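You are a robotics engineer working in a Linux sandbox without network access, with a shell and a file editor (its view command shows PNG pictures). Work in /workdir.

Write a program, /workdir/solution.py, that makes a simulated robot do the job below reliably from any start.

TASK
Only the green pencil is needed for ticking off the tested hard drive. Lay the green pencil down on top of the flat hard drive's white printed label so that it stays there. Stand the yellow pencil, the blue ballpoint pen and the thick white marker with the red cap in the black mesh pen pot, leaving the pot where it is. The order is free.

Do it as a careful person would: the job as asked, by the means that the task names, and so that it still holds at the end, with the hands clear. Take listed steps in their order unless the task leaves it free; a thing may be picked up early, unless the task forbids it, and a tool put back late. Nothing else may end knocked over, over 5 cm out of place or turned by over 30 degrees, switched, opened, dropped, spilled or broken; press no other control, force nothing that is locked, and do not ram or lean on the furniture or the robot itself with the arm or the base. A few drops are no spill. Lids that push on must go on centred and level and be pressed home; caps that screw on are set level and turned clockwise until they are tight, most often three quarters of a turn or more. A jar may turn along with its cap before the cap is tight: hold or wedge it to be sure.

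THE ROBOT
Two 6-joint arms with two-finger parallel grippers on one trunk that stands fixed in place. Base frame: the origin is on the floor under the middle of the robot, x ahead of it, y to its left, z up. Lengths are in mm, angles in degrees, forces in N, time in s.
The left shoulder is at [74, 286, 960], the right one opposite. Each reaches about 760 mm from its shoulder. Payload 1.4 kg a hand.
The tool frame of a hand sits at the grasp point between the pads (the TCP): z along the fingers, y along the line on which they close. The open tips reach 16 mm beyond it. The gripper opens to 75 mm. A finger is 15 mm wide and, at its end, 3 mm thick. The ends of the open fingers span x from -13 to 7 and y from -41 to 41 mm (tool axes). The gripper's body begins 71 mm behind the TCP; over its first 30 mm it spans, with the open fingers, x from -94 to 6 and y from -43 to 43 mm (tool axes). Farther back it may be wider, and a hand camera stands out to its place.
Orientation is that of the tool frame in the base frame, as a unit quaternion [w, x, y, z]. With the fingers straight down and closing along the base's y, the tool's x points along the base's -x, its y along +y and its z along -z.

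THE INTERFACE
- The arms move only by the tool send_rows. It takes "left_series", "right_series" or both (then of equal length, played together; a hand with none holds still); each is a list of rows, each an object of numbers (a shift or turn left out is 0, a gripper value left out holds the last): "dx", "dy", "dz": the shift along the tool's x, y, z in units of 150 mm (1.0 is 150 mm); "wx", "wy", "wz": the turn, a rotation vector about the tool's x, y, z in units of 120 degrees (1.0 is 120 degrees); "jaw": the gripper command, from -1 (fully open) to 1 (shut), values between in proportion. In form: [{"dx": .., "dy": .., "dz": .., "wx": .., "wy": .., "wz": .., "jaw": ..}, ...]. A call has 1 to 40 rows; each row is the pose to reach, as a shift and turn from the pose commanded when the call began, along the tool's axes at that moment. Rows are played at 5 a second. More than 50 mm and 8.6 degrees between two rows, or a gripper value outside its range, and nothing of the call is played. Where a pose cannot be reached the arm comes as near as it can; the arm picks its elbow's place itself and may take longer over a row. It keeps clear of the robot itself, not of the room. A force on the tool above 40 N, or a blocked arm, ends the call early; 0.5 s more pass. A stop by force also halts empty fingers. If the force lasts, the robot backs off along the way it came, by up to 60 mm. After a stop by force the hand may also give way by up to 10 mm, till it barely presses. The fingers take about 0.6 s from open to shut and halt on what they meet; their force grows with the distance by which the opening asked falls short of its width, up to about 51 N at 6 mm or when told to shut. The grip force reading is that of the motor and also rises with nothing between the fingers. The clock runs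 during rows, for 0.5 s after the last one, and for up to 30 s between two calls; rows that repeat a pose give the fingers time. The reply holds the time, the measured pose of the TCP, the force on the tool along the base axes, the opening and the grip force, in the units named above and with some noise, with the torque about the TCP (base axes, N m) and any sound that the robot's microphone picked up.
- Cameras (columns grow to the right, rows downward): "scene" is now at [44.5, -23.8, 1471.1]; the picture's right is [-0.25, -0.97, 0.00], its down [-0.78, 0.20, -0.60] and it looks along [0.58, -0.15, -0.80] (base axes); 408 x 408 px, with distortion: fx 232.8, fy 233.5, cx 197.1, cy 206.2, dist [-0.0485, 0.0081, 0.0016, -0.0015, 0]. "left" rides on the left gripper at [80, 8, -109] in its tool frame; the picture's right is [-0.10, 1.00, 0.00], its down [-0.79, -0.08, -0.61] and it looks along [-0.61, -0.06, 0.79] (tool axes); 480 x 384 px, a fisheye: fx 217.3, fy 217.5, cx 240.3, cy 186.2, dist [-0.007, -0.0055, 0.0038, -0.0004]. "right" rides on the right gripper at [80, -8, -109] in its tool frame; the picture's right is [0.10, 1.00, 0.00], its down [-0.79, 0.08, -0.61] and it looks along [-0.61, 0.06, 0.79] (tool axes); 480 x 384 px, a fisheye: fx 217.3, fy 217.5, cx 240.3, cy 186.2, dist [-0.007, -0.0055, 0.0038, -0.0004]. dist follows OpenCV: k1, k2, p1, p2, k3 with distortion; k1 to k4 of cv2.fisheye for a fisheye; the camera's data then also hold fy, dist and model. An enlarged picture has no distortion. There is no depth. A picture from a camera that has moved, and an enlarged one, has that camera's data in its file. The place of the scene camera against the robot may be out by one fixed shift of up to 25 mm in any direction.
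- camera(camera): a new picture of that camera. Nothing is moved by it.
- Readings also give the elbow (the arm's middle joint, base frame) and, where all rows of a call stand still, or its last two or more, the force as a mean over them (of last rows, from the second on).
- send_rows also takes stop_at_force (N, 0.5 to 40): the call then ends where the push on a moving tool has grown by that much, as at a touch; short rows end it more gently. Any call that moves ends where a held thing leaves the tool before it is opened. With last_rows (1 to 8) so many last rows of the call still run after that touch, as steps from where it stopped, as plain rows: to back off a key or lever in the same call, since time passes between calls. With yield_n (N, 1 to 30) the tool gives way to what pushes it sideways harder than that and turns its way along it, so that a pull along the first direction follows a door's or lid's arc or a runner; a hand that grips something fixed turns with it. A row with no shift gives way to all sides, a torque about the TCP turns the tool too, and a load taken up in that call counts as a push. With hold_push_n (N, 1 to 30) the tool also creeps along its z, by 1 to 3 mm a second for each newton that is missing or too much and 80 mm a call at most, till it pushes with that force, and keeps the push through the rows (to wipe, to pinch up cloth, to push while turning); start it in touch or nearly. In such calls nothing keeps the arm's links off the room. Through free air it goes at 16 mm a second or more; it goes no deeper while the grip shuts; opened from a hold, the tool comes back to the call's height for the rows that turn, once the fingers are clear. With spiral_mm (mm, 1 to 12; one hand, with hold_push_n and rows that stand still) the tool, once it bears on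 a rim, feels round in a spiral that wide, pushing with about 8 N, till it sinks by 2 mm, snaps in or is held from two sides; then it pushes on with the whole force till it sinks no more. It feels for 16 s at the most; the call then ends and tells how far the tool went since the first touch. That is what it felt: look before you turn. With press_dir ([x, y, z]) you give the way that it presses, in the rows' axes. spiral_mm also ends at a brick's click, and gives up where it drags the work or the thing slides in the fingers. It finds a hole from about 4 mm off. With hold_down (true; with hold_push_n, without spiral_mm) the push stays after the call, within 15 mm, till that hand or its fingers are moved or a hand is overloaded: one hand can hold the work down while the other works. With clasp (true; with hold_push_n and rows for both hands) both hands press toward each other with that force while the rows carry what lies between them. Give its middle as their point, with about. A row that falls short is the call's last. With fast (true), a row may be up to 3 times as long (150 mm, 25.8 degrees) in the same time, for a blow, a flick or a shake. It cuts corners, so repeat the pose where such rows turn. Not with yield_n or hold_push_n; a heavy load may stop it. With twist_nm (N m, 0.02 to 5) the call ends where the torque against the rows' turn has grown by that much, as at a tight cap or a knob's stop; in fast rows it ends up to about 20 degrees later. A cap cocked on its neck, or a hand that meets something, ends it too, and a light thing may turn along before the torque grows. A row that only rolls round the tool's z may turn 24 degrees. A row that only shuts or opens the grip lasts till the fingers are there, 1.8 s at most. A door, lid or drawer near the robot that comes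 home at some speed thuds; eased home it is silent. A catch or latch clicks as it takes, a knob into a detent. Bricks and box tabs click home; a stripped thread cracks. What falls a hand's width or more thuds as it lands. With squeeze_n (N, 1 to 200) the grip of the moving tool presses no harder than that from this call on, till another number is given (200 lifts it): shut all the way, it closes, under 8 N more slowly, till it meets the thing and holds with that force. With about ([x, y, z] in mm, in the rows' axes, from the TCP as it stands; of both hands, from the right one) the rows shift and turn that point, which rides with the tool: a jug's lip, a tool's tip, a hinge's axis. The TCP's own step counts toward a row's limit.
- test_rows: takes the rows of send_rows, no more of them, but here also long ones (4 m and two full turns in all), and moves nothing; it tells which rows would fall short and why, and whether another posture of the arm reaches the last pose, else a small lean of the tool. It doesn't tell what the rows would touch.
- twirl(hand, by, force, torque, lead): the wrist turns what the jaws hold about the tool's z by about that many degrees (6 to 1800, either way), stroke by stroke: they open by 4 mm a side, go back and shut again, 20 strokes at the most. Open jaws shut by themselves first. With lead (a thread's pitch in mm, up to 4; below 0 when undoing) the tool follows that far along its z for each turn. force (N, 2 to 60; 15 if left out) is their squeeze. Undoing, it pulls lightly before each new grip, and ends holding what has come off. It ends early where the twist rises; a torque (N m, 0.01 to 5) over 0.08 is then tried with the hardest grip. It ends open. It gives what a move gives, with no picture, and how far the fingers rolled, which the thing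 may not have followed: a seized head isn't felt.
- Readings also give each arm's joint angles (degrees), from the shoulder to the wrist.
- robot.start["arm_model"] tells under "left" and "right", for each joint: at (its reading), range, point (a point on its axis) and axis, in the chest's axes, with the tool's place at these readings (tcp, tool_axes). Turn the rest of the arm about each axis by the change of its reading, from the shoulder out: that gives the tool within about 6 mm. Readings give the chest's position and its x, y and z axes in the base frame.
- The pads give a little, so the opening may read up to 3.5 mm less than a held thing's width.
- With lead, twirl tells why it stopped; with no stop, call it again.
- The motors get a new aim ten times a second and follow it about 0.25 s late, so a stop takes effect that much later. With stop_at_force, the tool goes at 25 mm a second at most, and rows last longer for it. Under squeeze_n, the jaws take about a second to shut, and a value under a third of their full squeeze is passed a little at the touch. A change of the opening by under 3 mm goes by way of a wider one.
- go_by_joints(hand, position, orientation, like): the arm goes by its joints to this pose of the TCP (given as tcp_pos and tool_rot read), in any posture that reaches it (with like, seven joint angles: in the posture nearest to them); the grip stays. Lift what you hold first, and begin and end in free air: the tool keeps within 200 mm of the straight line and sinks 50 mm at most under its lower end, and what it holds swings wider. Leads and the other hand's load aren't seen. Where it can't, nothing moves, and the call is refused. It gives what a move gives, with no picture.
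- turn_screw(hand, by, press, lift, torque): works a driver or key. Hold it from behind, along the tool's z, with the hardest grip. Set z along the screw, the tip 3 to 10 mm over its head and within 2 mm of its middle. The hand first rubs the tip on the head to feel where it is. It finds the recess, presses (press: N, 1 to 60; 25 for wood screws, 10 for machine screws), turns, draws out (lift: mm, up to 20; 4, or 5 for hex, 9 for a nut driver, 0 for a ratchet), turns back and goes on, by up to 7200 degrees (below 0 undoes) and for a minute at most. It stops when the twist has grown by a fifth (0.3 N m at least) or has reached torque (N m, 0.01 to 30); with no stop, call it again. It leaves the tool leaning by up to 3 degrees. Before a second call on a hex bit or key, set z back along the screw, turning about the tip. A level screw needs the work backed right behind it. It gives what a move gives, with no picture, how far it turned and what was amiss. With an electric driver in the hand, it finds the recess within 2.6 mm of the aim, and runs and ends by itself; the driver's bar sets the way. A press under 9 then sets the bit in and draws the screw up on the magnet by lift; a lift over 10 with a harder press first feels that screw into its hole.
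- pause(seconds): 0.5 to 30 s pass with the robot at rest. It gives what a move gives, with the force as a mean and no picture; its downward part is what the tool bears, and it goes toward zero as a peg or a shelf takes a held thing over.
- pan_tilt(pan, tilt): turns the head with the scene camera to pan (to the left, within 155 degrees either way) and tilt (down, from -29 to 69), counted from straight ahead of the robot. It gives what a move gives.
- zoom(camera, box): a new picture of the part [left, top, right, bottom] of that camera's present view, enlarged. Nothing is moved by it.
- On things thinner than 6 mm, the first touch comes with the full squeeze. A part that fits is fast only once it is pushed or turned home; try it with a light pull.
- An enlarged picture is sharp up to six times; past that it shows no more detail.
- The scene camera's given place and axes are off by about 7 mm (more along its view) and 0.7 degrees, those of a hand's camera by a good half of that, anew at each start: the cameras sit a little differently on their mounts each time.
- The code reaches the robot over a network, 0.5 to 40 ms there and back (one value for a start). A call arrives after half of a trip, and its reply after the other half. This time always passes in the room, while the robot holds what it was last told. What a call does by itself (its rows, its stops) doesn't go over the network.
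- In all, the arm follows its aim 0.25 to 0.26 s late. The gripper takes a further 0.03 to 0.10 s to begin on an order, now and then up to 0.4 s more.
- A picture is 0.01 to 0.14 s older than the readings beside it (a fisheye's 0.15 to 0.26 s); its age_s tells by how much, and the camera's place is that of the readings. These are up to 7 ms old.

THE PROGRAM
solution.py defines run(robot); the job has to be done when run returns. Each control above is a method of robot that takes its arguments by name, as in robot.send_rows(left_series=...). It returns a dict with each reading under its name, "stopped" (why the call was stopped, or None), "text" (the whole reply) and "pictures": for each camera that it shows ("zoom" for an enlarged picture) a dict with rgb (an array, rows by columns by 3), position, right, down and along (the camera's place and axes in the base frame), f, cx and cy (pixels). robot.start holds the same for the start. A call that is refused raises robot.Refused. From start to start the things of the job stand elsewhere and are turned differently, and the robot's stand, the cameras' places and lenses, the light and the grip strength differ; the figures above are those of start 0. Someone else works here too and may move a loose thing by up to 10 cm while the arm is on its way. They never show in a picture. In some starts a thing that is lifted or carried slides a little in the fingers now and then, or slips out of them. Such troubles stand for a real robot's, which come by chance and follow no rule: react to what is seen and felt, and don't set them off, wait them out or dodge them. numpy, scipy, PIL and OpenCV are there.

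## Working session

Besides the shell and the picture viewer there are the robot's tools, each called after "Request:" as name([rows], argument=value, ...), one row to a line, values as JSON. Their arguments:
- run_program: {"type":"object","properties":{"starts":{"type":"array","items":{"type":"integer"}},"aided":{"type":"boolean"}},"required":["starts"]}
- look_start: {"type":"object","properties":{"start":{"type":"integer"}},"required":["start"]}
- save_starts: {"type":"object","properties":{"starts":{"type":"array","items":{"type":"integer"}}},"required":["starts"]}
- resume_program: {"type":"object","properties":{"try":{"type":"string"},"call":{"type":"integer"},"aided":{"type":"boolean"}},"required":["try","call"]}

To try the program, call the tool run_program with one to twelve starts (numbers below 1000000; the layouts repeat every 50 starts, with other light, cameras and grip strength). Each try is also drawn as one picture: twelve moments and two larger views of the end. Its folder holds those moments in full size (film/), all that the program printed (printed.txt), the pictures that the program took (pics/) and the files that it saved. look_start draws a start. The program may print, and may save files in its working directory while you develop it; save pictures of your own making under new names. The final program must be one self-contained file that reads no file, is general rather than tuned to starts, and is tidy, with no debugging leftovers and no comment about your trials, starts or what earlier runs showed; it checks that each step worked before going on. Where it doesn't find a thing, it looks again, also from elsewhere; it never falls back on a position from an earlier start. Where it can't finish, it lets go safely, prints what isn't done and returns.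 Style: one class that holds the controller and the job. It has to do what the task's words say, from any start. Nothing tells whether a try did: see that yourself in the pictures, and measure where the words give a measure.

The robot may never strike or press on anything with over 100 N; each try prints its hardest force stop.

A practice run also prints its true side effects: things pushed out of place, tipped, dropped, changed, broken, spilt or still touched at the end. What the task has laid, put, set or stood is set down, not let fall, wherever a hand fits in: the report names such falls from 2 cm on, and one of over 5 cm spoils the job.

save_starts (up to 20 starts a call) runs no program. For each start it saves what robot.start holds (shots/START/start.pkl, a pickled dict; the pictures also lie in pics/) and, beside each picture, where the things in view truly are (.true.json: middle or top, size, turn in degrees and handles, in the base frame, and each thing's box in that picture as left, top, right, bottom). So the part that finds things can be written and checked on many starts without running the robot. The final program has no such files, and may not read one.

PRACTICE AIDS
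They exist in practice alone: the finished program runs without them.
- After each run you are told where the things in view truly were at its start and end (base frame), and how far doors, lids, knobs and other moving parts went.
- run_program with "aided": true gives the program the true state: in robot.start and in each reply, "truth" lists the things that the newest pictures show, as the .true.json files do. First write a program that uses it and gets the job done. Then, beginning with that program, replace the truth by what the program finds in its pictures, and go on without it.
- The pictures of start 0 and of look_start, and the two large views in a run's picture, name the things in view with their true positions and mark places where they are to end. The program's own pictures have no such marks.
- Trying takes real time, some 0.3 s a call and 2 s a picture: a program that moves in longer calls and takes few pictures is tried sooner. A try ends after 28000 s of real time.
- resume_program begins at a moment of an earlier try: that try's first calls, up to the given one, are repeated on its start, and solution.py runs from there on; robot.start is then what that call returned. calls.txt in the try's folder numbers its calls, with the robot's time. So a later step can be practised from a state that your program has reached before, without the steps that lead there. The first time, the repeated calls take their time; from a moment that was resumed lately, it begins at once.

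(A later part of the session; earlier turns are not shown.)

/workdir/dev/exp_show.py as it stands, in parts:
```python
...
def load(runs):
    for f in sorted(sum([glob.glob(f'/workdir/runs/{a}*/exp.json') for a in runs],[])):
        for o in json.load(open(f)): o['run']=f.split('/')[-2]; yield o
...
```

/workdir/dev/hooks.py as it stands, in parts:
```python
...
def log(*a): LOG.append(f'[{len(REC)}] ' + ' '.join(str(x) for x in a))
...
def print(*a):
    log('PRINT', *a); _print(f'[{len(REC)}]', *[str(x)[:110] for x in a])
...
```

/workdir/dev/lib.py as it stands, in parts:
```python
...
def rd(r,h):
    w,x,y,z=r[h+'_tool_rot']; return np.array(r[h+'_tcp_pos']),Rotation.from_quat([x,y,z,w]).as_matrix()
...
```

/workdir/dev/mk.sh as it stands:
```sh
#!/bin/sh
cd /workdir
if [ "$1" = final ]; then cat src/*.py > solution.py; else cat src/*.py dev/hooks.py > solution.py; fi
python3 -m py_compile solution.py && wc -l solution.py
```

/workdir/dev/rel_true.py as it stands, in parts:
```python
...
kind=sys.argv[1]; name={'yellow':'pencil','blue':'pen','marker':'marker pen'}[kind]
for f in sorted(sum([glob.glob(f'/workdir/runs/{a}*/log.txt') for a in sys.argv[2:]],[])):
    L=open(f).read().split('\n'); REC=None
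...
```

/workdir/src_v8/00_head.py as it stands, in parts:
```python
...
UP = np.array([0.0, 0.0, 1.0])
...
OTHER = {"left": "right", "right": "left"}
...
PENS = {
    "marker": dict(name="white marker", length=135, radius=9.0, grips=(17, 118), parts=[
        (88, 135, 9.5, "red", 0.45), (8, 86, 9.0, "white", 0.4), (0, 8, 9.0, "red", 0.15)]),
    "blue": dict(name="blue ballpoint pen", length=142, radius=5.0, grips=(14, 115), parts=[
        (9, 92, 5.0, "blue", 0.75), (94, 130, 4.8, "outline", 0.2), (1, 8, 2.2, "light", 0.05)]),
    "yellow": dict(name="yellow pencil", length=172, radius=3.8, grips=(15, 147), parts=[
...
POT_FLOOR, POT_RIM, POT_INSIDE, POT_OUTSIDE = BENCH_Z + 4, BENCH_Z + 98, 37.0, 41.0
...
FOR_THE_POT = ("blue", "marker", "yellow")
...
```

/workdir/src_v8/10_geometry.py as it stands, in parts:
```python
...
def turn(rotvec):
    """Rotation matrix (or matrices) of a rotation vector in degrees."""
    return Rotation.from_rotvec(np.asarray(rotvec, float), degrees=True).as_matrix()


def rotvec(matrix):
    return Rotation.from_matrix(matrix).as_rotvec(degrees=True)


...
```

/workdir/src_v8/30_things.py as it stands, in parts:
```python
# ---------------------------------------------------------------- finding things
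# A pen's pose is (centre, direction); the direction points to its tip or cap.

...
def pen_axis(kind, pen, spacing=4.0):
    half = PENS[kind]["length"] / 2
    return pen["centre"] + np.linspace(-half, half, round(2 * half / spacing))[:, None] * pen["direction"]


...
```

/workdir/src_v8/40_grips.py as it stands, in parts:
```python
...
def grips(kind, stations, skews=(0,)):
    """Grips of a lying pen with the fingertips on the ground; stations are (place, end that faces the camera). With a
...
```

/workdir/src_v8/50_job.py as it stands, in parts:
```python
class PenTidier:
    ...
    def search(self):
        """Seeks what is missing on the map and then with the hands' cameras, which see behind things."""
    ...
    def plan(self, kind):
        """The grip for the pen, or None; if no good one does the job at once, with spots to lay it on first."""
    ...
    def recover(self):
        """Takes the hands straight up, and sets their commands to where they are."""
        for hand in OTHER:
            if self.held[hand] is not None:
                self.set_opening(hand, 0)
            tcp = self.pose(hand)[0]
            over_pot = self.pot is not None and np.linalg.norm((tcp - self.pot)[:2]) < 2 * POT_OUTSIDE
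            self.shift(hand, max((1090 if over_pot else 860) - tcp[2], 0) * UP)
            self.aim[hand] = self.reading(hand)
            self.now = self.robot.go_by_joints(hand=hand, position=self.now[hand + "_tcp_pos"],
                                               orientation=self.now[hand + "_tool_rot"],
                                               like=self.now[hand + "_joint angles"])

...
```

```bash
cd /workdir; python - <<'E'
import glob,re,pickle
import numpy as np
rows=[]
for f in sorted(glob.glob('runs/*/log.txt')):
    n=int(f.split('/')[1][:3])
    if n<15: continue
    L=open(f).read().split('\n'); plan=None; grip=None; first=False; touch=None
    for l in L:
        if 'PLAN' in l: plan=l; grip=None
        if ' touch ' in l: touch=l
        if ' grip ' in l and plan and grip is None: grip=l; first=True; t=touch
        m=re.search(r'held (\w+) .*shift \[(.*?)\] ([\d.]+)deg',l)
        if m and first:
            first=False
            if m[1]=='yellow': rows.append((float(m[3]),f.split('/')[1],' '.join(plan.split()[3:7]),' '.join(grip.split()[2:]),re.search(r'touch (\[.*?\])',t)[1],m[2]))
for r in sorted(rows): print(*r,sep=' | ')
E
```

```text
0.1 | 040_start288 | left -1 pitch 0.0 | 6.5 25.9 | [ 0.1 -1.3 -4. ] | -11.5  -2.8   1.3
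0.2 | 015_start28 | left -1 pitch -10.0 | 5.9 25.7 | [ 5.4 -2.7  1.8] |  3.9 -5.5 -6. 
0.4 | 043_start387 | left 1 pitch 0.0 | 6.8 39.0 | [-0.6 -0.2 -0.4] |  3.3 -6.3 -6.9
0.6 | 015_start16 | left 1 pitch 0.0 | 6.9 21.8 | [ 0.6 -2.4 -1.5] | -5.5 -1.4 -0.4
0.6 | 016_start123 | left 1 pitch 0.0 | 6.5 45.5 | [ 1.3 -2.1 -1.1] | -6.  -3.7  3.6
0.6 | 029_start214 | left 1 pitch 0.0 | 7.2 25.1 | [ 0.2 -0.6  0.9] | -3.2 -3.9 -2.4
0.6 | 042_start326 | right -1 pitch 20.0 | 6.4 23.0 | [-0.3  0.4 -1.7] | -0.5  0.3 -3.8
0.7 | 017_start151 | left -1 pitch 0.0 | 6.0 47.1 | [-0.2 -0.2 -0.7] |   5.6  -4.1 -11.9
0.8 | 015_start20 | right 1 pitch -10.0 | 6.4 30.9 | [-1.8 -0.3 -3.8] |  14.1  18.  -15.4
0.8 | 016_start114 | left 1 pitch 0.0 | 6.5 45.9 | [ 3.3 -1.8 -1. ] | -4.5 -1.1 -1.9
0.8 | 017_start114 | left 1 pitch 0.0 | 6.5 44.4 | [ 4.6 -3.3 -0.9] | -3.1  0.8 -1.3
0.8 | 029_start229 | left 1 pitch 0.0 | 6.8 41.9 | [ 0.1  0.1 -1.4] | -0.8 -2.7 -1.3
0.9 | 015_start29 | left 1 pitch 0.0 | 6.6 42.7 | [-0.7  0.2  0. ] | -3.5 -5.5 -5. 
0.9 | 016_start105 | left 1 pitch 0.0 | 6.8 40.6 | [ 0.  -0.6  2.1] | -12.5  -9.9   3.9
0.9 | 040_start257 | right 1 pitch 0.0 | 6.7 40.8 | [-0.2  0.4 -1.5] | -6.1  6.7 -5. 
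0.9 | 040_start282 | left 1 pitch -20.0 | 6.7 25.0 | [ 0.8 -0.3  2.9] | -7.6 -2.3  5. 
1.0 | 040_start253 | left 1 pitch 0.0 | 6.7 38.0 | [ 0.7 -0.2 -0.9] |  7.7  3.7 -6.7
1.1 | 016_start107 | left 1 pitch 10.0 | 6.8 35.5 | [ 0.7 -1.3 -2.5] | -1.2  0.5  0.6
1.1 | 032_start33 | left 1 pitch -10.0 | 6.7 38.0 | [-0.5 -0.1  1.3] |   3.7  -5.6 -11.7
1.1 | 043_start369 | left 1 pitch 0.0 | 6.6 41.5 | [-0.7  0.1  0.3] | -4.1 -2.4 -1. 
1.2 | 016_start124 | right 1 pitch -10.0 | 6.4 45.6 | [ 0.8  0.9 -1.3] | -6.2 -1.5  3.6
1.2 | 017_start100 | left 1 pitch 0.0 | 7.0 25.2 | [ 0.2 -0.3 -1.6] |  13.6   1.8 -12.7
1.2 | 029_start203 | left 1 pitch 0.0 | 6.6 36.7 | [-0.7  1.4 -0.3] |  -3.1   3.5 -11.6
1.2 | 029_start223 | left 1 pitch 0.0 | 6.3 52.7 | [ 3.6 -5.9 -0.5] | -5.1  0.1  3.5
1.2 | 032_start34 | right 1 pitch 0.0 | 7.0 22.8 | [ 0.2  0.8 -7.6] |  3.7 -6.6 -5.3
1.2 | 040_start261 | left 1 pitch 0.0 | 6.8 35.1 | [ 0.1 -0.7 -0.8] |  0.2 -2.  -7.5
1.2 | 040_start276 | right -1 pitch 20.0 | 6.2 46.2 | [ 0.4  0.3 -3. ] | -8.2  2.3 -7.2
1.3 | 042_start335 | right 1 pitch 0.0 | 6.6 38.3 | [1.9 2.6 1.4] | -9.7  6.2 -1.2
1.4 | 040_start252 | left -1 pitch 20.0 | 6.3 33.9 | [ 0.6 -0.3 -1.4] | -3.7 -9.9  1.1
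1.5 | 016_start100 | right -1 pitch 10.0 | 5.9 44.3 | [ 1.3  1.3 -1.7] | -7.9 -1.2  4.5
1.5 | 017_start159 | left 1 pitch 0.0 | 6.7 45.2 | [ 0.4 -0.5 -1.6] | -12.8   7.7  11.8
1.5 | 017_start17 | left 1 pitch 0.0 | 6.6 43.4 | [-0.8  1.6  2.3] | -4.2 -2.8  0.1
1.5 | 032_start38 | left 1 pitch -10.0 | 6.7 31.4 | [ 3.7 -3.6 -1.3] | -11.9  -1.7   9.1
1.5 | 042_start305 | left 1 pitch 0.0 | 6.8 42.1 | [ 2.  -0.3 -2.5] | -10.   -3.6   3.1
1.5 | 043_start357 | right 1 pitch 0.0 | 6.7 24.9 | [3.2 3.7 3.3] | -0.9  5.   2.5
1.5 | 043_start382 | left 1 pitch 0.0 | 6.6 45.6 | [-0.1 -0.3 -1.7] | -1.8  2.   8.2
1.6 | 015_start17 | left 1 pitch 0.0 | 6.6 24.4 | [ 0.7 -1.1 -0.3] | -5.8 -1.1  1.1
1.6 | 015_start25 | left 1 pitch 29.0 | 7.0 28.8 | [-0.8 -1.1 -0.9] | -3.9 -4.4  0.9
1.6 | 016_start111 | left 1 pitch 0.0 | 6.8 40.6 | [-0.5 -0.7  0.7] |  4.9 -3.1 -7.9
1.7 | 029_start216 | left 1 pitch 10.0 | 6.7 40.9 | [ 1.3 -3.7 -2.4] | -2.4 -4.4  2.1
1.7 | 042_start330 | left 1 pitch 0.0 | 6.8 23.6 | [-0.7  0.1 -1. ] |  10.2  -0.4 -13.7
1.8 | 017_start123 | left 1 pitch -10.0 | 6.6 27.0 | [ 3.9 -4.   0.1] | -5.6  0.1  0.1
1.8 | 029_start221 | left 1 pitch 0.0 | 6.7 48.7 | [ 0.7 -0.2 -0.5] |  19.5  -9.1 -20.5
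1.8 | 040_start250 | right -1 pitch 10.0 | 6.3 26.1 | [4.  2.7 2.5] | -0.2 -4.9  5.9
1.8 | 040_start284 | right 1 pitch 0.0 | 6.8 37.9 | [ 2.5  0.5 -1.2] | -1.8  1.  -6.2
1.9 | 029_start207 | left 1 pitch 0.0 | 6.8 44.2 | [ 0.9 -1.1 -2. ] | -3.6 -1.1  1.5
1.9 | 042_start336 | left 1 pitch 10.0 | 6.7 48.4 | [1.  0.2 0.2] | -8.8  1.3  5.9
2.0 | 015_start19 | left 1 pitch 10.0 | 7.0 30.3 | [-0.4  0.4  1.7] | -3.6 -7.3 -2.8
2.0 | 042_start332 | left 1 pitch -10.0 | 6.6 46.5 | [ 1.5 -1.1  2.5] | -14.8  -7.8  -1.1
2.0 | 043_start384 | right 1 pitch 0.0 | 6.5 42.7 | [-0.5  0.5 -1.4] | 0.3 3.8 0.4
2.1 | 016_start121 | left 1 pitch 0.0 | 7.0 20.7 | [-0.6  0.1 -0.6] |  20.  -11.6 -23. 
2.1 | 040_start283 | left 1 pitch -10.0 | 6.6 35.1 | [ 0.5  0.3 -2.4] |  3.2  3.1 -9.9
2.1 | 042_start331 | right 1 pitch -10.0 | 6.4 49.4 | [ 4.2  4.1 -1.9] | -4.3 -8.8  2.2
2.2 | 041_start250 | right -1 pitch 10.0 | 6.3 46.6 | [3.  2.8 0.1] | -5.3 -5.8  4.4
2.3 | 017_start162 | right 1 pitch 10.0 | 6.6 43.9 | [4.6 3.  0.3] | -3.7  3.8 -2.9
2.3 | 029_start200 | right -1 pitch 10.0 | 6.1 47.2 | [-0.4  0.9 -2.2] | -9.8 -1.8 -1. 
2.3 | 042_start321 | left 1 pitch 0.0 | 6.8 38.1 | [-0.1  0.8 -0.3] |  20.5 -10.2 -24.4
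2.3 | 043_start385 | left 1 pitch 0.0 | 6.6 42.7 | [-0.9 -0.9 -2.8] |   1.7  -4.4 -10.1
2.4 | 015_start10 | left 1 pitch 0.0 | 7.0 22.9 | [ 4.  -1.7 -1. ] | -3.1 -6.1 -7.7
2.4 | 015_start26 | right -1 pitch 20.0 | 6.2 47.2 | [-0.5  1.1 -2.3] |   2.4  -4.2 -12.3
2.4 | 029_start226 | right -1 pitch 20.0 | 6.1 27.2 | [-2.5 -0.1 -2.4] | -1.9  2.9 -7.4
2.5 | 017_start163 | left 1 pitch 10.0 | 6.8 39.0 | [ 2.7  2.1 -0.3] |  3.4  2.5 -3.8
2.5 | 042_start337 | left 1 pitch 0.0 | 6.7 44.2 | [-0.  -0.5 -1.3] | -9.3 -3.8 -7.1
2.6 | 017_start154 | left 1 pitch 0.0 | 6.8 27.3 | [-0.4 -0.7  2.8] | -19.7  -2.7   8.6
2.7 | 043_start376 | right -1 pitch 20.0 | 6.3 43.7 | [ 0.6  1.5 -2.1] |  3.7 -2.4  5.7
2.8 | 043_start350 | right -1 pitch 10.0 | 6.2 43.7 | [ 2.4  2.8 -8.1] | -7.7 -4.3  4.6
3.2 | 042_start300 | right 1 pitch -10.0 | 6.4 39.3 | [ 0.1  0.3 -2.7] | -8.8 -9.  10.2
3.2 | 043_start363 | left 1 pitch 10.0 | 7.0 25.8 | [ 0.7  1.2 -0.8] |   2.3  -0.6 -10.4
3.3 | 029_start212 | right 1 pitch 10.0 | 6.6 36.7 | [ 4.2  4.6 -1.9] | -6.3 -3.2 -2.9
3.5 | 017_start102 | left -1 pitch 10.0 | 6.1 42.9 | [-0.1 -0.  -1. ] | -0.4 -8.7  0.3
3.6 | 015_start15 | left 1 pitch 0.0 | 6.7 36.8 | [ 2.  -3.   0.3] |  3.8  0.9 -3.3
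3.7 | 017_start15 | left 1 pitch 0.0 | 6.7 38.0 | [ 2.6 -2.8 -2.3] |  1.8  3.  -3.9
3.8 | 015_start22 | left 1 pitch 0.0 | 6.5 39.0 | [-0.2 -0.4 -1. ] | -5.4 -6.7 -1.8
3.8 | 016_start108 | left 1 pitch 0.0 | 6.9 35.9 | [ 0.7 -0.6 -3.5] | -5.5  5.5 -3.6
3.9 | 016_start102 | left 1 pitch -10.0 | 6.5 38.6 | [ 0.  -0.9  1.8] |  -0.8 -11.3  -2.9
4.0 | 040_start268 | left 1 pitch -10.0 | 6.6 43.3 | [0.6 2.2 1.8] |  0.2  2.2 -2. 
4.1 | 040_start289 | left 1 pitch 0.0 | 6.6 38.9 | [0.2 0.4 1.3] | 0.7 1.3 3. 
4.3 | 043_start372 | left 1 pitch 20.0 | 7.0 26.6 | [-0.5 -0.2  0.6] | -5.4 -8.4 -9.7
4.3 | 043_start381 | right 1 pitch 0.0 | 6.4 36.8 | [2.1 3.8 1.6] | -8.8 -5.4 -8.3
4.5 | 029_start218 | left 1 pitch -10.0 | 6.4 47.6 | [ 1.1 -0.3 -0.7] | -3.3  9.7  3.3
4.6 | 032_start39 | left 1 pitch 0.0 | 6.7 43.7 | [ 2.8 -1.2  0.7] | -0.2  2.5 -3.2
4.9 | 016_start118 | left 1 pitch -10.0 | 6.7 37.2 | [ 1.8 -5.   0.7] | -0.7  2.2  1. 
4.9 | 043_start389 | left 1 pitch 0.0 | 6.8 44.4 | [ 0.3 -0.6 -0.1] | -0.4  4.1 -2.5
5.2 | 017_start156 | right 1 pitch 0.0 | 7.1 21.9 | [ 0.3  1.9 -4.2] |   8.2  20.3 -14.9
8.1 | 016_start103 | left 1 pitch 0.0 | 6.7 43.5 | [ 1.2 -0.6 -1. ] | 14.4  1.6 -8.3
15.0 | 029_start209 | left 1 pitch 0.0 | 6.8 44.8 | [ 0.2 -0.4 -1. ] |  -5.7 -21.9   9.2
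28.4 | 042_start313 | left 1 pitch 0.0 | 6.7 36.4 | [-0.   1.  -1.7] |  18.8 -34.6   5.1
28.5 | 015_start27 | left 1 pitch 10.0 | 6.8 31.1 | [-0.7 -0.4 -4.5] |  30.9 -35.7  -0.5
34.7 | 043_start372 | left 1 pitch 0.0 | 6.6 45.2 | [ 1.  -0.7  3.9] |   9.  -46.9  16. 
34.9 | 042_start334 | left 1 pitch 0.0 | 6.9 26.7 | [ 0.6 -0.2 -7.3] |  28.5 -28.9   4.4
```

```bash
cd /workdir; cat dev/mk_exp.sh; cat dev/exp_show.py | head -40; cat dev/lib.py | head -40; python - <<'E'
import pickle
start,REC=pickle.load(open('runs/043_start372/rec.pkl','rb'))
for i in (355,356,357,358):
    n,kw,r=REC[i-1]; print(i,n,{k:(v if k[-6:]!='series' else (len(v),v[-1])) for k,v in kw.items()}); print(r['text'][:900]); print()
E
```

```text
#!/bin/bash
cd /workdir; dev/mk.sh final >/dev/null; cat dev/exp_release.py >> solution.py; echo "$1" >> solution.py
import sys,glob,json,numpy as np
def load(runs):
    for f in sorted(sum([glob.glob(f'/workdir/runs/{a}*/exp.json') for a in runs],[])):
        for o in json.load(open(f)): o['run']=f.split('/')[-2]; yield o
ang=lambda v:np.degrees(np.arctan2(v[1],v[0])); wrap=lambda a:(a+180)%360-180
if __name__=='__main__':
  R=[]
  for o in load(sys.argv[2:]):
    if o.get('kind','yellow')!=sys.argv[1]: continue
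    lean=lambda k:o[k]['yaw']+(180 if o['end']==1 else 0)
    c=np.array(o['before']['centre'])-o['pot']; b=ang(c); top=np.array(o['top_xy']); foot=np.array(o['foot_xy']); out=top/np.linalg.norm(top)
    st=lambda k:f"z{o[k]['foot_top_z'][1]:.0f} @{wrap(ang(np.array(o[k]['centre'])-o['pot'])-b):.0f} y{wrap(lean(k)-b):.0f}"
    R.append((foot@out,f"{o['run'][9:]} e{o['end']} sl{o['slack']} rel{wrap(b-o['az']):.0f} foot {foot@out:.0f},{out[0]*foot[1]-out[1]*foot[0]:.0f} top {np.linalg.norm(top):.0f} bot{o['before']['foot_top_z'][0]:.0f} | {st('before')} | {st('after')} | {st('final') if o['final']!=o['after'] else ''} {''.join('-d'[int(t['centre'][2]<830)] for t in o['others'])} {'SLID' if o['final']['centre'][2]<(845 if o.get('kind')!='blue' else 829) else ''}"))
  for r in sorted(R): print(r[1])
import glob,pickle,sys,time,os
for f in sorted(glob.glob('/workdir/src/*.py')): exec(compile(open(f).read(),f,'exec'))
np.set_printoptions(precision=1,suppress=True,linewidth=200)
STARTS=[1,2,5,8,14,15,19,24,27,28]
def rd(r,h):
    w,x,y,z=r[h+'_tool_rot']; return np.array(r[h+'_tcp_pos']),Rotation.from_quat([x,y,z,w]).as_matrix()
def truths(k):
    T={}
    for r in k.values():
        for t in r.get('truth',[]):
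            if 'centre' in t: T[(t['name'],tuple(t['centre']))]=t
    T=list(T.values()); o={}
    pc=sorted([t for t in T if t['name']=='pencil'],key=lambda t:t['centre'][1]); o['green'],o['yellow']=pc[0],pc[-1]
    for t in T:
        if t['name']=='pen' and t['centre'][2]<800:o['blue']=t
        if t['name']=='pen' and t['tilt']==83:o['red']=t
        if t['name']=='pen' and t['tilt']==91:o['black']=t
        if t['name']=='marker pen':o['marker']=t
        if t['name']=='pen pot':o['pot']=t
        if t['name']=='hard drive':o['drive']=t
    return o
gam=lambda i,g=0.6:(255*(np.clip(i,0,255)/255.)**g).astype(np.uint8)[:,:,::-1].copy()
355 send_rows {'left_series': (2, {'dx': 0.0010567069968843226, 'dy': -0.0020016599741217575, 'dz': -0.025232013503653155, 'wx': 0.0, 'wy': 1.6499136240089069e-18, 'wz': -1.3088793177205468e-19})}
t: 560.2
left_tcp_pos: [551.6, 200.2, 777.8]
left_tool_rot: [0.006, -0.481, 0.875, -0.045]
left_force: [-2.9, 1.0, 2.0]
left_wrist_torque: [0.11, 0.0, 0.02]
left_gripper_width: 24.0
left_grip_force: 0.2
left_joint angles: [5.7, 64.7, 0.0, 52.1, 59.7, 86.1, 63.4]
left_elbow: [317.0, 274.1, 1072.9]
right_tcp_pos: [471.5, -450.3, 1166.5]
right_tool_rot: [0.757, 0.082, 0.641, -0.098]
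right_force: [1.7, 0.1, 0.6]
right_wrist_torque: [-0.03, 0.06, 0.02]
right_gripper_width: 75.0
right_grip_force: 0.1
right_joint angles: [-23.5, -16.1, 0.0, 129.9, -33.4, 81.4, 1.4]
right_elbow: [11.1, -279.1, 1214.0]
left joints allow a turn about the tool's z of: [190.0, -50.0]
chest position: [0.1, 0.1, 960.0]
chest axes: [[1.0, 0.0, 0.0], [0.0, 1.0, 0.0], [0.0, 0.0, 1.0]]
head pan, tilt: [0.0, 52.1]

356 send_rows {'left_series': (3, {'dx': 0.0, 'dy': 0.0, 'dz': 0.0, 'wx': 0.0, 'wy': 0.0, 'wz': 0.0, 'jaw': 1.0}), 'squeeze_n': 25.0}
t: 562.4
left_tcp_pos: [551.6, 200.2, 777.3]
left_tool_rot: [0.005, -0.48, 0.876, -0.047]
left_force: [0.4, -0.1, 1.8]
left_mean force: [0.98, -0.19, 2.02]
left_wrist_torque: [0.1, 0.08, 0.04]
left_gripper_width: 6.6
left_grip_force: 45.2
left_joint angles: [5.6, 64.7, 0.0, 52.3, 59.5, 85.9, 63.3]
left_elbow: [317.0, 275.1, 1073.0]
right_tcp_pos: [471.4, -450.3, 1166.5]
right_tool_rot: [0.757, 0.083, 0.641, -0.099]
right_force: [0.6, 0.7, -0.4]
right_mean force: [1.01, -0.3, 0.16]
right_wrist_torque: [-0.02, 0.07, 0.01]
right_gripper_width: 75.0
right_grip_force: 0.0
right_joint angles: [-23.5, -16.1, 0.0, 129.9, -33.4, 81.4, 1.4]
right_elbow: [11.1, -279.1, 1214.0]
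left joints allow a turn about the tool's z of: [190.0, -50.0]
chest position: [0.1, 0.1, 960.0]
chest axes: [[1.0, 0.0, 0.0], [0.0, 1.0, 0.0], [0.0, 0.0, 1.0]]
head pan, tilt: [0.0, 52.1]

357 send_rows {'left_series': (9, {'dx': 0.02363686703555709, 'dy': -0.04477397310536715, 'dz': -0.5644003020553897, 'wx': 0.0, 'wy': 0.0, 'wz': 0.0})}
t: 564.8
left_tcp_pos: [547.5, 201.0, 846.7]
left_tool_rot: [-0.005, -0.481, 0.876, -0.04]
left_force: [8.0, -0.6, -1.1]
left_wrist_torque: [0.04, -0.02, 0.03]
left_gripper_width: 6.6
left_grip_force: 44.4
left_joint angles: [5.6, 62.1, 0.0, 41.4, 74.2, 85.9, 63.2]
left_elbow: [311.9, 274.9, 1084.0]
right_tcp_pos: [471.4, -450.3, 1166.5]
right_tool_rot: [0.757, 0.083, 0.641, -0.099]
right_force: [1.1, -0.6, -0.2]
right_wrist_torque: [0.01, 0.04, 0.01]
right_gripper_width: 75.0
right_grip_force: 0.0
right_joint angles: [-23.5, -16.2, 0.0, 129.9, -33.4, 81.4, 1.4]
right_elbow: [11.1, -279.1, 1214.0]
left joints allow a turn about the tool's z of: [30.0, -50.0]
chest position: [0.1, 0.1, 960.0]
chest axes: [[1.0, 0.0, 0.0], [0.0, 1.0, 0.0], [0.0, 0.0, 1.0]]
head pan, tilt: [0.0, 52.1]

358 send_rows {'left_series': (36, {'dx': 0.9242978405562862, 'dy': -0.9827664547852163, 'dz': -1.5294977330238109, 'wx': 0.8356726235054432, 'wy': -0.3692755013144525, 'wz': 0.7932976078780293})}
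t: 573.1
left_tcp_pos: [592.3, 22.6, 1091.8]
left_tool_rot: [0.595, 0.384, 0.542, -0.452]
left_force: [3.6, -0.7, -0.1]
left_wrist_torque: [-0.01, 0.06, 0.06]
left_gripper_width: 6.8
left_grip_force: 20.5
left_joint angles: [13.3, 37.7, 0.0, 82.0, -42.6, 31.4, 13.0]
left_elbow: [237.0, 258.1, 1168.9]
right_tcp_pos: [471.3, -450.3, 1166.6]
right_tool_rot: [0.757, 0.082, 0.64, -0.098]
right_force: [0.3, -0.9, 1.1]
right_wrist_torque: [-0.04, 0.08, 0.05]
right_gripper_width: 75.0
right_grip_force: 0.0
right_joint angles: [-23.5, -16.2, 0.0, 129.9, -33.4, 81.4, 1.4]
right_elbow: [11.1, -279.1, 1214.0]
left joints allow a turn about the tool's z of: [130.0, -100.0]
chest position: [0.1, 0.1, 960.0]
chest axes: [[1.0, 0.0, 0.0], [0.0, 1.0, 0.0], [0.0, 0.0, 1.0]]
head pan, tilt: [0.0, 52.1]
```

```bash
cd /workdir; python - <<'E'
import pickle,json
start,REC=pickle.load(open('runs/043_start372/rec.pkl','rb'))
rows=REC[357][1]['left_series']
src=open('src/00_head.py').read()+open('src/10_geometry.py').read()
src+='''
ROWS=%s
def show(robot,tag):
    r=robot.camera(camera='scene')
    print(tag,r['t'],r['left_tcp_pos'],r['left_gripper_width'],r['left_grip_force'],[(t['name'],t.get('centre'),t.get('tilt')) for t in r.get('truth',[]) if t['name'] in('pencil','pen pot')])
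def run(robot):
    show(robot,'lifted')
    P=[(np.array([r[k] for k in('dx','dy','dz')])*150,turn(np.array([r[k] for k in('wx','wy','wz')])*120)) for r in ROWS]
    p0,R0=np.zeros(3),np.eye(3)
    for i in range(0,len(P),4):
        rows=[dict(zip(('dx','dy','dz','wx','wy','wz'),np.r_[R0.T@(p-p0)/150,rotvec(R0.T@R)/120].tolist())) for p,R in P[i:i+4]]
        r=robot.send_rows(left_series=rows); p0,R0=P[i:i+4][-1]
        show(robot,i)
'''%json.dumps(rows)
open('solution.py','w').write(src)
E
```

```text
(no output)
```

Request:
resume_program(try="043_start372", call=357, aided=true)

```text
start 372: the program crashed; ended at 565 s after 1 calls; force stops 0; side effects: pot of pens pencil2 is still touched; picture: runs/044_start372/film.png
truly, at the start (base frame, mm): pencil middle [474.0, -198.0, 764.0], turned -102.0 degrees; hard drive middle [580.0, -204.0, 764.0], turned 69.0 degrees; pencil middle [520.0, 123.0, 764.0], turned -15.0 degrees; pot of pens top [611.0, -25.0, 764.0], turned 52.0 degrees; pen middle [593.0, 67.0, 765.0], turned -7.0 degrees; marker pen middle [465.0, 302.0, 769.0], turned 59.0 degrees; laptop fan wheel middle [499.0, -654.0, 785.0], turned to 0.0 degrees (shut 0.0, open 360.0); pen middle [583.0, -20.0, 835.0], turned -12.0 degrees; solder reel middle [638.0, -568.0, 793.0], turned -90.0 degrees; memory module middle [493.0, -790.0, 782.0], turned -96.0 degrees; memory module middle [503.0, -791.0, 786.0], turned -96.0 degrees; drive caddy middle [616.0, -694.0, 785.0], turned -96.0 degrees; pen pot middle [611.0, -25.0, 809.0], turned 52.0 degrees; pen middle [640.0, -28.0, 835.0], turned 172.0 degrees; laptop lid middle [534.0, -784.0, 764.0], turned to -0.0 degrees (shut 0.0, open 130.0); card reader middle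 [676.0, -590.0, 764.0], turned 77.0 degrees
truly, at the end (base frame, mm): pencil middle [474.0, -198.0, 764.0], turned -102.0 degrees; hard drive middle [582.0, -204.0, 764.0], turned 68.0 degrees; pencil middle [515.0, 141.0, 833.0], turned -120.0 degrees; pen middle [627.0, -9.0, 832.0], turned -139.0 degrees; marker pen middle [618.0, -44.0, 831.0], turned 60.0 degrees; memory module middle [696.0, 212.0, 765.0], turned -90.0 degrees; antistatic tray middle [715.0, 210.0, 767.0], turned -90.0 degrees; memory module middle [734.0, 206.0, 765.0], turned -90.0 degrees; pen middle [583.0, -21.0, 835.0], turned -12.0 degrees; pen pot middle [611.0, -25.0, 809.0], turned 52.0 degrees; pen middle [640.0, -28.0, 834.0], turned 172.0 degrees; cleaning swab middle [685.0, 462.0, 763.0], turned -87.0 degrees; alcohol tin lid middle [810.0, 315.0, 785.0], turned -90.0 degrees; memory tester middle [840.0, 220.0, 780.0], turned -90.0 degrees; rechargeable cell middle [716.0, -86.0, 767.0], turned -82.0 degrees; flux remover beaker middle [785.0, 452.0, 823.0], turned -90.0 degrees
truly, parts that move: laptop fan wheel turns from 0 (shut) to 360 (open) degrees: 0 at the start, 0 to 0 on the way, 0 at the end; laptop lid turns from 0 (shut) to 130 (open) degrees: -0 at the start, -0 to -0 on the way, -0 at the end; space key slides from 0 (shut) to 3 (open) mm: -0 at the start, -0 to -0 on the way, -0 at the end; first control key slides from 0 (shut) to 3 (open) mm: -0 at the start, -0 to -0 on the way, -0 at the end; brass wool slides from 0 (shut) to 11 (open) mm: -0 at the start, -0 to -0 on the way, -0 at the end
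Traceback (most recent call last):
  File "solution.py", line 169, in run
    show(robot,'lifted')
    ~~~~^^^^^^^^^^^^^^^^
  File "solution.py", line 167, in show
    print(tag,r['t'],r['left_tcp_pos'],r['left_gripper_width'],r['left_grip_force'],[(t['name'],t.get('centre'),t.get('tilt')) for t in r.get('truth',[]) if t['name'] in('pencil','pen pot')])
              ~^^^^^
KeyError: 't'
```

```bash
cd /workdir; python - <<'E'
s=open('solution.py').read()
s=s.replace("def show(robot,tag):\n    r=robot.camera(camera='scene')\n","def show(robot,tag,q):\n    r=robot.camera(camera='scene')\n")
s=s.replace("r['t'],r['left_tcp_pos'],r['left_gripper_width'],r['left_grip_force']","q['t'],q['left_tcp_pos'],q['left_gripper_width'],q['left_grip_force'],q['left_force']")
s=s.replace("show(robot,'lifted')","show(robot,'lifted',robot.start)").replace("show(robot,i)","show(robot,i,r)")
s=s.replace("if t['name'] in('pencil','pen pot')]","if t['name'] in('pencil','pen pot') and t['centre'][2]>770]")
open('solution.py','w').write(s)
E
```

```text
(no output)
```

Request:
resume_program(try="043_start372", call=357, aided=true)

```text
start 372: the program ran to its end; ended at 578 s after 19 calls; force stops 0; side effects: pot of pens pencil2 is still touched; picture: runs/045_start372/film.png
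truly, at the start (base frame, mm): pencil middle [474.0, -198.0, 764.0], turned -102.0 degrees; hard drive middle [580.0, -204.0, 764.0], turned 69.0 degrees; pencil middle [520.0, 123.0, 764.0], turned -15.0 degrees; pot of pens top [611.0, -25.0, 764.0], turned 52.0 degrees; pen middle [593.0, 67.0, 765.0], turned -7.0 degrees; marker pen middle [465.0, 302.0, 769.0], turned 59.0 degrees; laptop fan wheel middle [499.0, -654.0, 785.0], turned to 0.0 degrees (shut 0.0, open 360.0); pen middle [583.0, -20.0, 835.0], turned -12.0 degrees; solder reel middle [638.0, -568.0, 793.0], turned -90.0 degrees; memory module middle [493.0, -790.0, 782.0], turned -96.0 degrees; memory module middle [503.0, -791.0, 786.0], turned -96.0 degrees; drive caddy middle [616.0, -694.0, 785.0], turned -96.0 degrees; pen pot middle [611.0, -25.0, 809.0], turned 52.0 degrees; pen middle [640.0, -28.0, 835.0], turned 172.0 degrees; laptop lid middle [534.0, -784.0, 764.0], turned to -0.0 degrees (shut 0.0, open 130.0); card reader middle [676.0, -590.0, 764.0], turned 77.0 degrees
truly, at the end (base frame, mm): pencil middle [474.0, -198.0, 764.0], turned -102.0 degrees; hard drive middle [582.0, -204.0, 764.0], turned 68.0 degrees; pencil middle [605.0, -40.0, 1036.0], turned -78.0 degrees; pen middle [631.0, -12.0, 832.0], turned -137.0 degrees; marker pen middle [621.0, -48.0, 831.0], turned 58.0 degrees; pen middle [587.0, -24.0, 835.0], turned -9.0 degrees; pen middle [643.0, -31.0, 835.0], turned 176.0 degrees; pen pot middle [615.0, -28.0, 809.0], turned 50.0 degrees; rechargeable cell middle [716.0, -86.0, 767.0], turned -82.0 degrees; memory module middle [696.0, 212.0, 765.0], turned -90.0 degrees; antistatic tray middle [715.0, 210.0, 767.0], turned -90.0 degrees; cell charger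 middle [830.0, -10.0, 776.0], turned -90.0 degrees; memory module middle [734.0, 206.0, 765.0], turned -90.0 degrees; drive dock switch middle [870.0, 51.0, 799.0], turned to -12.0 degrees (shut -12.0, open 12.0); clone key middle [871.0, 75.0, 800.0], slid to -0.0 (shut 0.0, open 2.0); solder reel middle [638.0, -568.0, 793.0], turned -90.0 degrees
truly, parts that move: laptop fan wheel turns from 0 (shut) to 360 (open) degrees: 0 at the start, 0 to 0 on the way, 0 at the end; laptop lid turns from 0 (shut) to 130 (open) degrees: -0 at the start, -0 to -0 on the way, -0 at the end; memory test key slides from 0 (shut) to 2 (open) mm: -0 at the start, -0 to -0 on the way, -0 at the end; clone key slides from 0 (shut) to 2 (open) mm: -0 at the start, -0 to -0 on the way, -0 at the end; drive dock switch turns from -12 (shut) to 12 (open) degrees: -12 at the start, -12 to -12 on the way, -12 at the end; brass wool slides from 0 (shut) to 11 (open) mm: -0 at the start, -0 to -0 on the way, -0 at the end
lifted 564.8 [547.4, 201.1, 846.8] 6.6 45.3 [8.8, -0.3, -1.6] [('pencil', [515.0, 141.0, 833.0], 53), ('pen pot', [611.0, -25.0, 809.0], 0)]
0 566.6 [585.2, 176.7, 880.5] 6.6 23.5 [7.9, -1.0, 0.4] [('pencil', [566.0, 121.0, 826.0], 56), ('pen pot', [611.0, -25.0, 809.0], 0)]
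4 568.0 [619.1, 146.0, 929.8] 6.6 23.1 [-0.5, -0.2, -0.4] [('pencil', [606.0, 87.0, 877.0], 70), ('pen pot', [611.0, -25.0, 809.0], 0)]
8 569.3 [643.9, 114.5, 996.9] 6.6 22.6 [-3.2, 0.1, -2.0] [('pencil', [636.0, 51.0, 945.0], 86), ('pen pot', [615.0, -28.0, 809.0], 0)]
12 570.7 [653.1, 81.7, 1028.4] 6.8 23.2 [10.2, -1.8, 1.8] [('pencil', [645.0, 18.0, 977.0], 101), ('pen pot', [615.0, -28.0, 809.0], 0)]
16 572.2 [651.6, 53.6, 1051.9] 6.8 23.7 [14.3, -1.9, 1.8] [('pencil', [643.0, -9.0, 998.0], 113), ('pen pot', [615.0, -28.0, 809.0], 0)]
20 573.6 [643.2, 30.8, 1075.5] 6.8 23.4 [14.1, -2.2, 3.0] [('pencil', [638.0, -30.0, 1020.0], 123), ('pen pot', [615.0, -28.0, 809.0], 0)]
24 574.9 [628.4, 22.1, 1086.7] 6.8 24.1 [12.5, -3.4, 1.5] [('pencil', [629.0, -39.0, 1030.0], 127), ('pen pot', [615.0, -28.0, 809.0], 0)]
28 576.2 [608.7, 21.1, 1090.0] 6.8 23.4 [6.7, -2.0, 0.1] [('pencil', [617.0, -40.0, 1033.0], 127), ('pen pot', [615.0, -28.0, 809.0], 0)]
32 577.6 [592.4, 21.9, 1091.1] 6.8 24.0 [2.0, -0.1, -0.1] [('pencil', [605.0, -40.0, 1036.0], 124), ('pen pot', [615.0, -28.0, 809.0], 0)]
```

```bash
cd /workdir; cat > /tmp/gf.py <<'E'
import glob,re,pickle,sys
rows=[]
for f in sorted(glob.glob('runs/04[023]*/log.txt'))+['runs/029_start209/log.txt','runs/015_start27/log.txt']:
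    L=open(f).read().split('\n'); plan=None; grip=None; first=False
    try: start,REC=pickle.load(open(f.replace('log.txt','rec.pkl'),'rb'))
    except Exception as e: continue
    for l in L:
        if 'PLAN' in l: plan=l; grip=None
        if ' grip ' in l and plan and grip is None: grip=l; first=True
        m=re.search(r'held (\w+) .*shift \[(.*?)\] ([\d.]+)deg',l)
        if m and first:
            first=False
            if m[1]=='yellow':
                n=int(grip[1:grip.index(']')]); h=plan.split()[3]
                seq=[(r[h+'_grip_force'],r[h+'_gripper_width']) for _,kw,r in REC[n-1:n+12] if h+'_grip_force' in r]
                rows.append((float(m[3]),f.split('/')[1],' '.join(f'{a:.0f}/{b}' for a,b in seq)))
for r in sorted(rows): print(*r)
E
python /tmp/gf.py
```

```text
0.1 040_start288 26/6.5 26/6.2 26/6.2 25/6.2 25/6.2 26/6.2 26/6.2
0.4 043_start387 39/6.8 39/6.8 39/6.8 39/6.8 39/6.8 39/6.8 39/6.8
0.6 042_start326 23/6.4 23/6.4 23/6.4 23/6.4 24/6.4 23/6.4 24/6.2 23/6.2
0.9 040_start257 41/6.7 41/6.7 41/6.7 42/6.7 40/6.7 41/6.7 40/6.7 41/6.7
0.9 040_start282 25/6.7 26/6.7 26/6.7 25/6.7 25/6.7 25/6.7 25/6.7 26/6.7
1.0 040_start253 38/6.7 38/6.7 39/6.7 38/6.7 38/6.7 38/6.7 38/6.7 38/6.7 38/6.7
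1.1 043_start369 42/6.6 41/6.6 41/6.6 41/6.6 41/6.6 41/6.6 41/6.6 41/6.6
1.2 040_start261 35/6.8 34/6.8 34/6.8 35/6.8 34/6.8 34/6.8 34/6.8 35/6.8
1.2 040_start276 46/6.2 46/6.2 45/6.2 46/6.2 45/6.2 46/6.2 46/6.2 46/6.2
1.3 042_start335 38/6.6 39/6.6 39/6.6 39/6.6 38/6.6 38/6.6 38/6.6 39/6.6
1.4 040_start252 34/6.3 33/6.3 33/6.1 34/6.1 33/6.1 33/6.1 33/6.1 33/6.1
1.5 042_start305 42/6.8 42/6.8 42/6.8 42/6.8 42/6.8 41/6.8 42/6.8
1.5 043_start357 25/6.7 24/6.7 25/6.7 25/6.7 24/6.7 25/6.7 25/6.7 24/6.7
1.5 043_start382 46/6.6 46/6.6 46/6.6 45/6.6 46/6.6 46/6.6 46/6.6 46/6.6
1.7 042_start330 24/6.8 24/6.8 24/6.8 24/6.8 24/6.8 23/6.8 24/6.8 23/6.8
1.8 040_start250 26/6.3 26/6.3 26/6.3 27/6.3 26/6.3 26/6.3 26/6.3
1.8 040_start284 38/6.8 38/6.8 38/6.8 38/6.8 38/6.8 38/6.8 38/6.8
1.9 042_start336 48/6.7 48/6.7 48/6.7 48/6.7 47/6.7 48/6.7 47/6.7
2.0 042_start332 46/6.6 47/6.6 47/6.6 46/6.6 47/6.6 46/6.6 47/6.6 46/6.6
2.0 043_start384 43/6.5 43/6.5 43/6.5 42/6.5 43/6.5 43/6.5 43/6.5 43/6.5
2.1 040_start283 35/6.6 35/6.6 35/6.6 36/6.6 35/6.6 35/6.6 35/6.6 35/6.6
2.1 042_start331 49/6.4 49/6.4 50/6.4 49/6.4 49/6.4 50/6.4 50/6.4 49/6.4
2.3 042_start321 38/6.8 38/6.8 39/6.8 38/6.8 38/6.8 38/6.8 39/6.8 38/6.8
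2.3 043_start385 43/6.6 43/6.6 43/6.6 43/6.6 43/6.6 43/6.6 43/6.6 43/6.6
2.5 042_start337 44/6.7 44/6.7 44/6.7 44/6.7 44/6.7 45/6.7 44/6.7
2.7 043_start376 44/6.3 43/6.3 43/6.3 43/6.3 43/6.3 44/6.3 43/6.3 43/6.3 43/6.3
2.8 043_start350 44/6.2 44/6.2 44/6.2 43/6.2 43/6.2 44/6.2 44/6.0 44/6.0
3.2 042_start300 39/6.4 39/6.4 39/6.4 38/6.4 39/6.4 39/6.4 39/6.4
3.2 043_start363 26/7.0 25/7.0 26/7.0 26/7.0 26/7.0 26/7.0 26/7.0
4.0 040_start268 43/6.6 43/6.6 44/6.6 44/6.6 44/6.6 44/6.6 44/6.6 43/6.6
4.1 040_start289 39/6.6 39/6.6 39/6.6 39/6.6 39/6.6 39/6.6 40/6.6 40/6.6
4.3 043_start372 27/7.0 27/7.0 27/7.0 26/7.0 27/7.0 27/7.0 27/7.0 27/7.0
4.3 043_start381 37/6.4 37/6.4 37/6.4 37/6.4 37/6.4 37/6.4 37/6.4
4.9 043_start389 44/6.8 44/6.8 45/6.8 44/6.8 44/6.8 44/6.8 44/6.8 44/6.8
15.0 029_start209 45/6.8 22/6.5 22/6.5 22/6.5 23/6.5 22/6.5 21/6.5 22/6.5
28.4 042_start313 36/6.7 36/6.6 36/6.6 36/6.6 36/6.6 36/6.6 36/6.6 35/6.6
28.5 015_start27 31/6.8 31/6.8 28/6.5 28/6.5 29/6.5 28/6.5 29/6.5 28/6.5
34.7 043_start372 45/6.6 44/6.6 20/6.8 22/6.8 21/6.8 21/6.8 21/6.8
34.9 042_start334 27/6.9 26/6.9 22/6.8 22/6.8 22/6.8 22/6.8 22/6.8 22/6.8
```

```bash
cd /workdir; cat > dev/t_sag.py <<'E'
exec(open('dev/lib.py').read())
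import re
def sag_pts(kind,end,pitch,station):
    g=[g for g in grips(kind,[(station,end)]) if abs(np.degrees(np.arcsin(g['direction'][2]*end))-pitch)<1][0]
    arm=pen_axis(kind,g,25)-g['point']; L=np.linalg.norm(arm,axis=1,keepdims=True)
    return np.concatenate([g['point']+np.cos(a)*arm+np.sin(a)*L*UP for a in np.radians([20,40])])
out=[]
for f in sorted(sum([glob.glob(f'runs/{a}*/log.txt') for a in sys.argv[1:]],[])):
    start,REC=pickle.load(open(f.replace('log.txt','rec.pkl'),'rb')); L=open(f).read().split('\n')
    aim={h:rd(start,h) for h in OTHER}; paths={}
    for i,(n,kw,r) in enumerate(REC,1):
        if n=='send_rows':
            h='left' if 'left_series' in kw else 'right'; p,R=aim[h]
            paths[i]=[(p+R@np.array([row[k] for k in('dx','dy','dz')])*150,R@turn(np.array([row[k] for k in('wx','wy','wz')])*120)) for row in kw[h+'_series']]
            aim[h]=rd(r,h) if r['stopped'] else paths[i][-1]
        elif n=='go_by_joints': aim[kw['hand']]=rd(r,kw['hand'])
    plan=None; err={}
    for l in L:
        num=lambda s:np.array(s.split(),float)
        if 'survey' in l: pot=num(re.search(r'pot \[(.*?)\]',l)[1])
        m=re.search(r'look (\w+) \[(.*?)\]',l)
        if m: err[m[1]]=num(m[2])
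        if 'PLAN' in l and 'NO' not in l: plan=l.split(); plan=None if 'restage' in l or 'green' in l else plan
        if ' grip ' in l and plan:
            n=int(l[1:l.index(']')]); kind,h,end,pitch=plan[2],plan[3],int(plan[4]),float(plan[6]); plan=None
            if n+2 not in paths: continue
            pts=sag_pts(kind,end,pitch,PENS[kind]['grips'][end<0]); e=err[h]
            P=np.array([p+e[:3]+pts@(turn(e[3:])@R).T for p,R in paths[n+2]+(paths.get(n+3,[]) if len(paths[n+2])==40 else [])])
            d=np.minimum(POT_RIM+50-P[...,2],POT_OUTSIDE+5-np.linalg.norm((P-pot)[...,:2],axis=-1)).max(1)
            out.append((kind,round(d.max()),round(d[0]),round(d[-1]),len(P),f.split('/')[1]))
for k in FOR_THE_POT:
    v=[o for o in out if o[0]==k]; print(k,len(v),'would touch',sum(o[1]>0 for o in v),'within 15',sum(o[1]>-15 for o in v),'rows',np.mean([o[4] for o in v]).round(), sorted(o[1] for o in v)[::-1][:25], 'start',sorted(o[2] for o in v)[::-1][:4])
E
python dev/t_sag.py 040 042 043
```

```text
blue 38 would touch 1 within 15 4 rows 35.0 [17, -5, -8, -14, -16, -19, -22, -22, -23, -23, -23, -24, -25, -25, -26, -26, -27, -27, -28, -29, -29, -30, -30, -32, -35] start [-28, -36, -39, -47]
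marker 39 would touch 11 within 15 17 rows 33.0 [34, 17, 13, 12, 12, 11, 10, 9, 8, 7, 5, -4, -5, -6, -9, -13, -14, -17, -23, -24, -25, -26, -32, -34, -39] start [-59, -68, -70, -72]
yellow 41 would touch 9 within 15 13 rows 31.0 [23, 21, 20, 17, 10, 6, 5, 3, 1, -1, -6, -7, -14, -17, -17, -17, -21, -24, -27, -27, -28, -29, -29, -31, -35] start [-37, -41, -41, -42]
```

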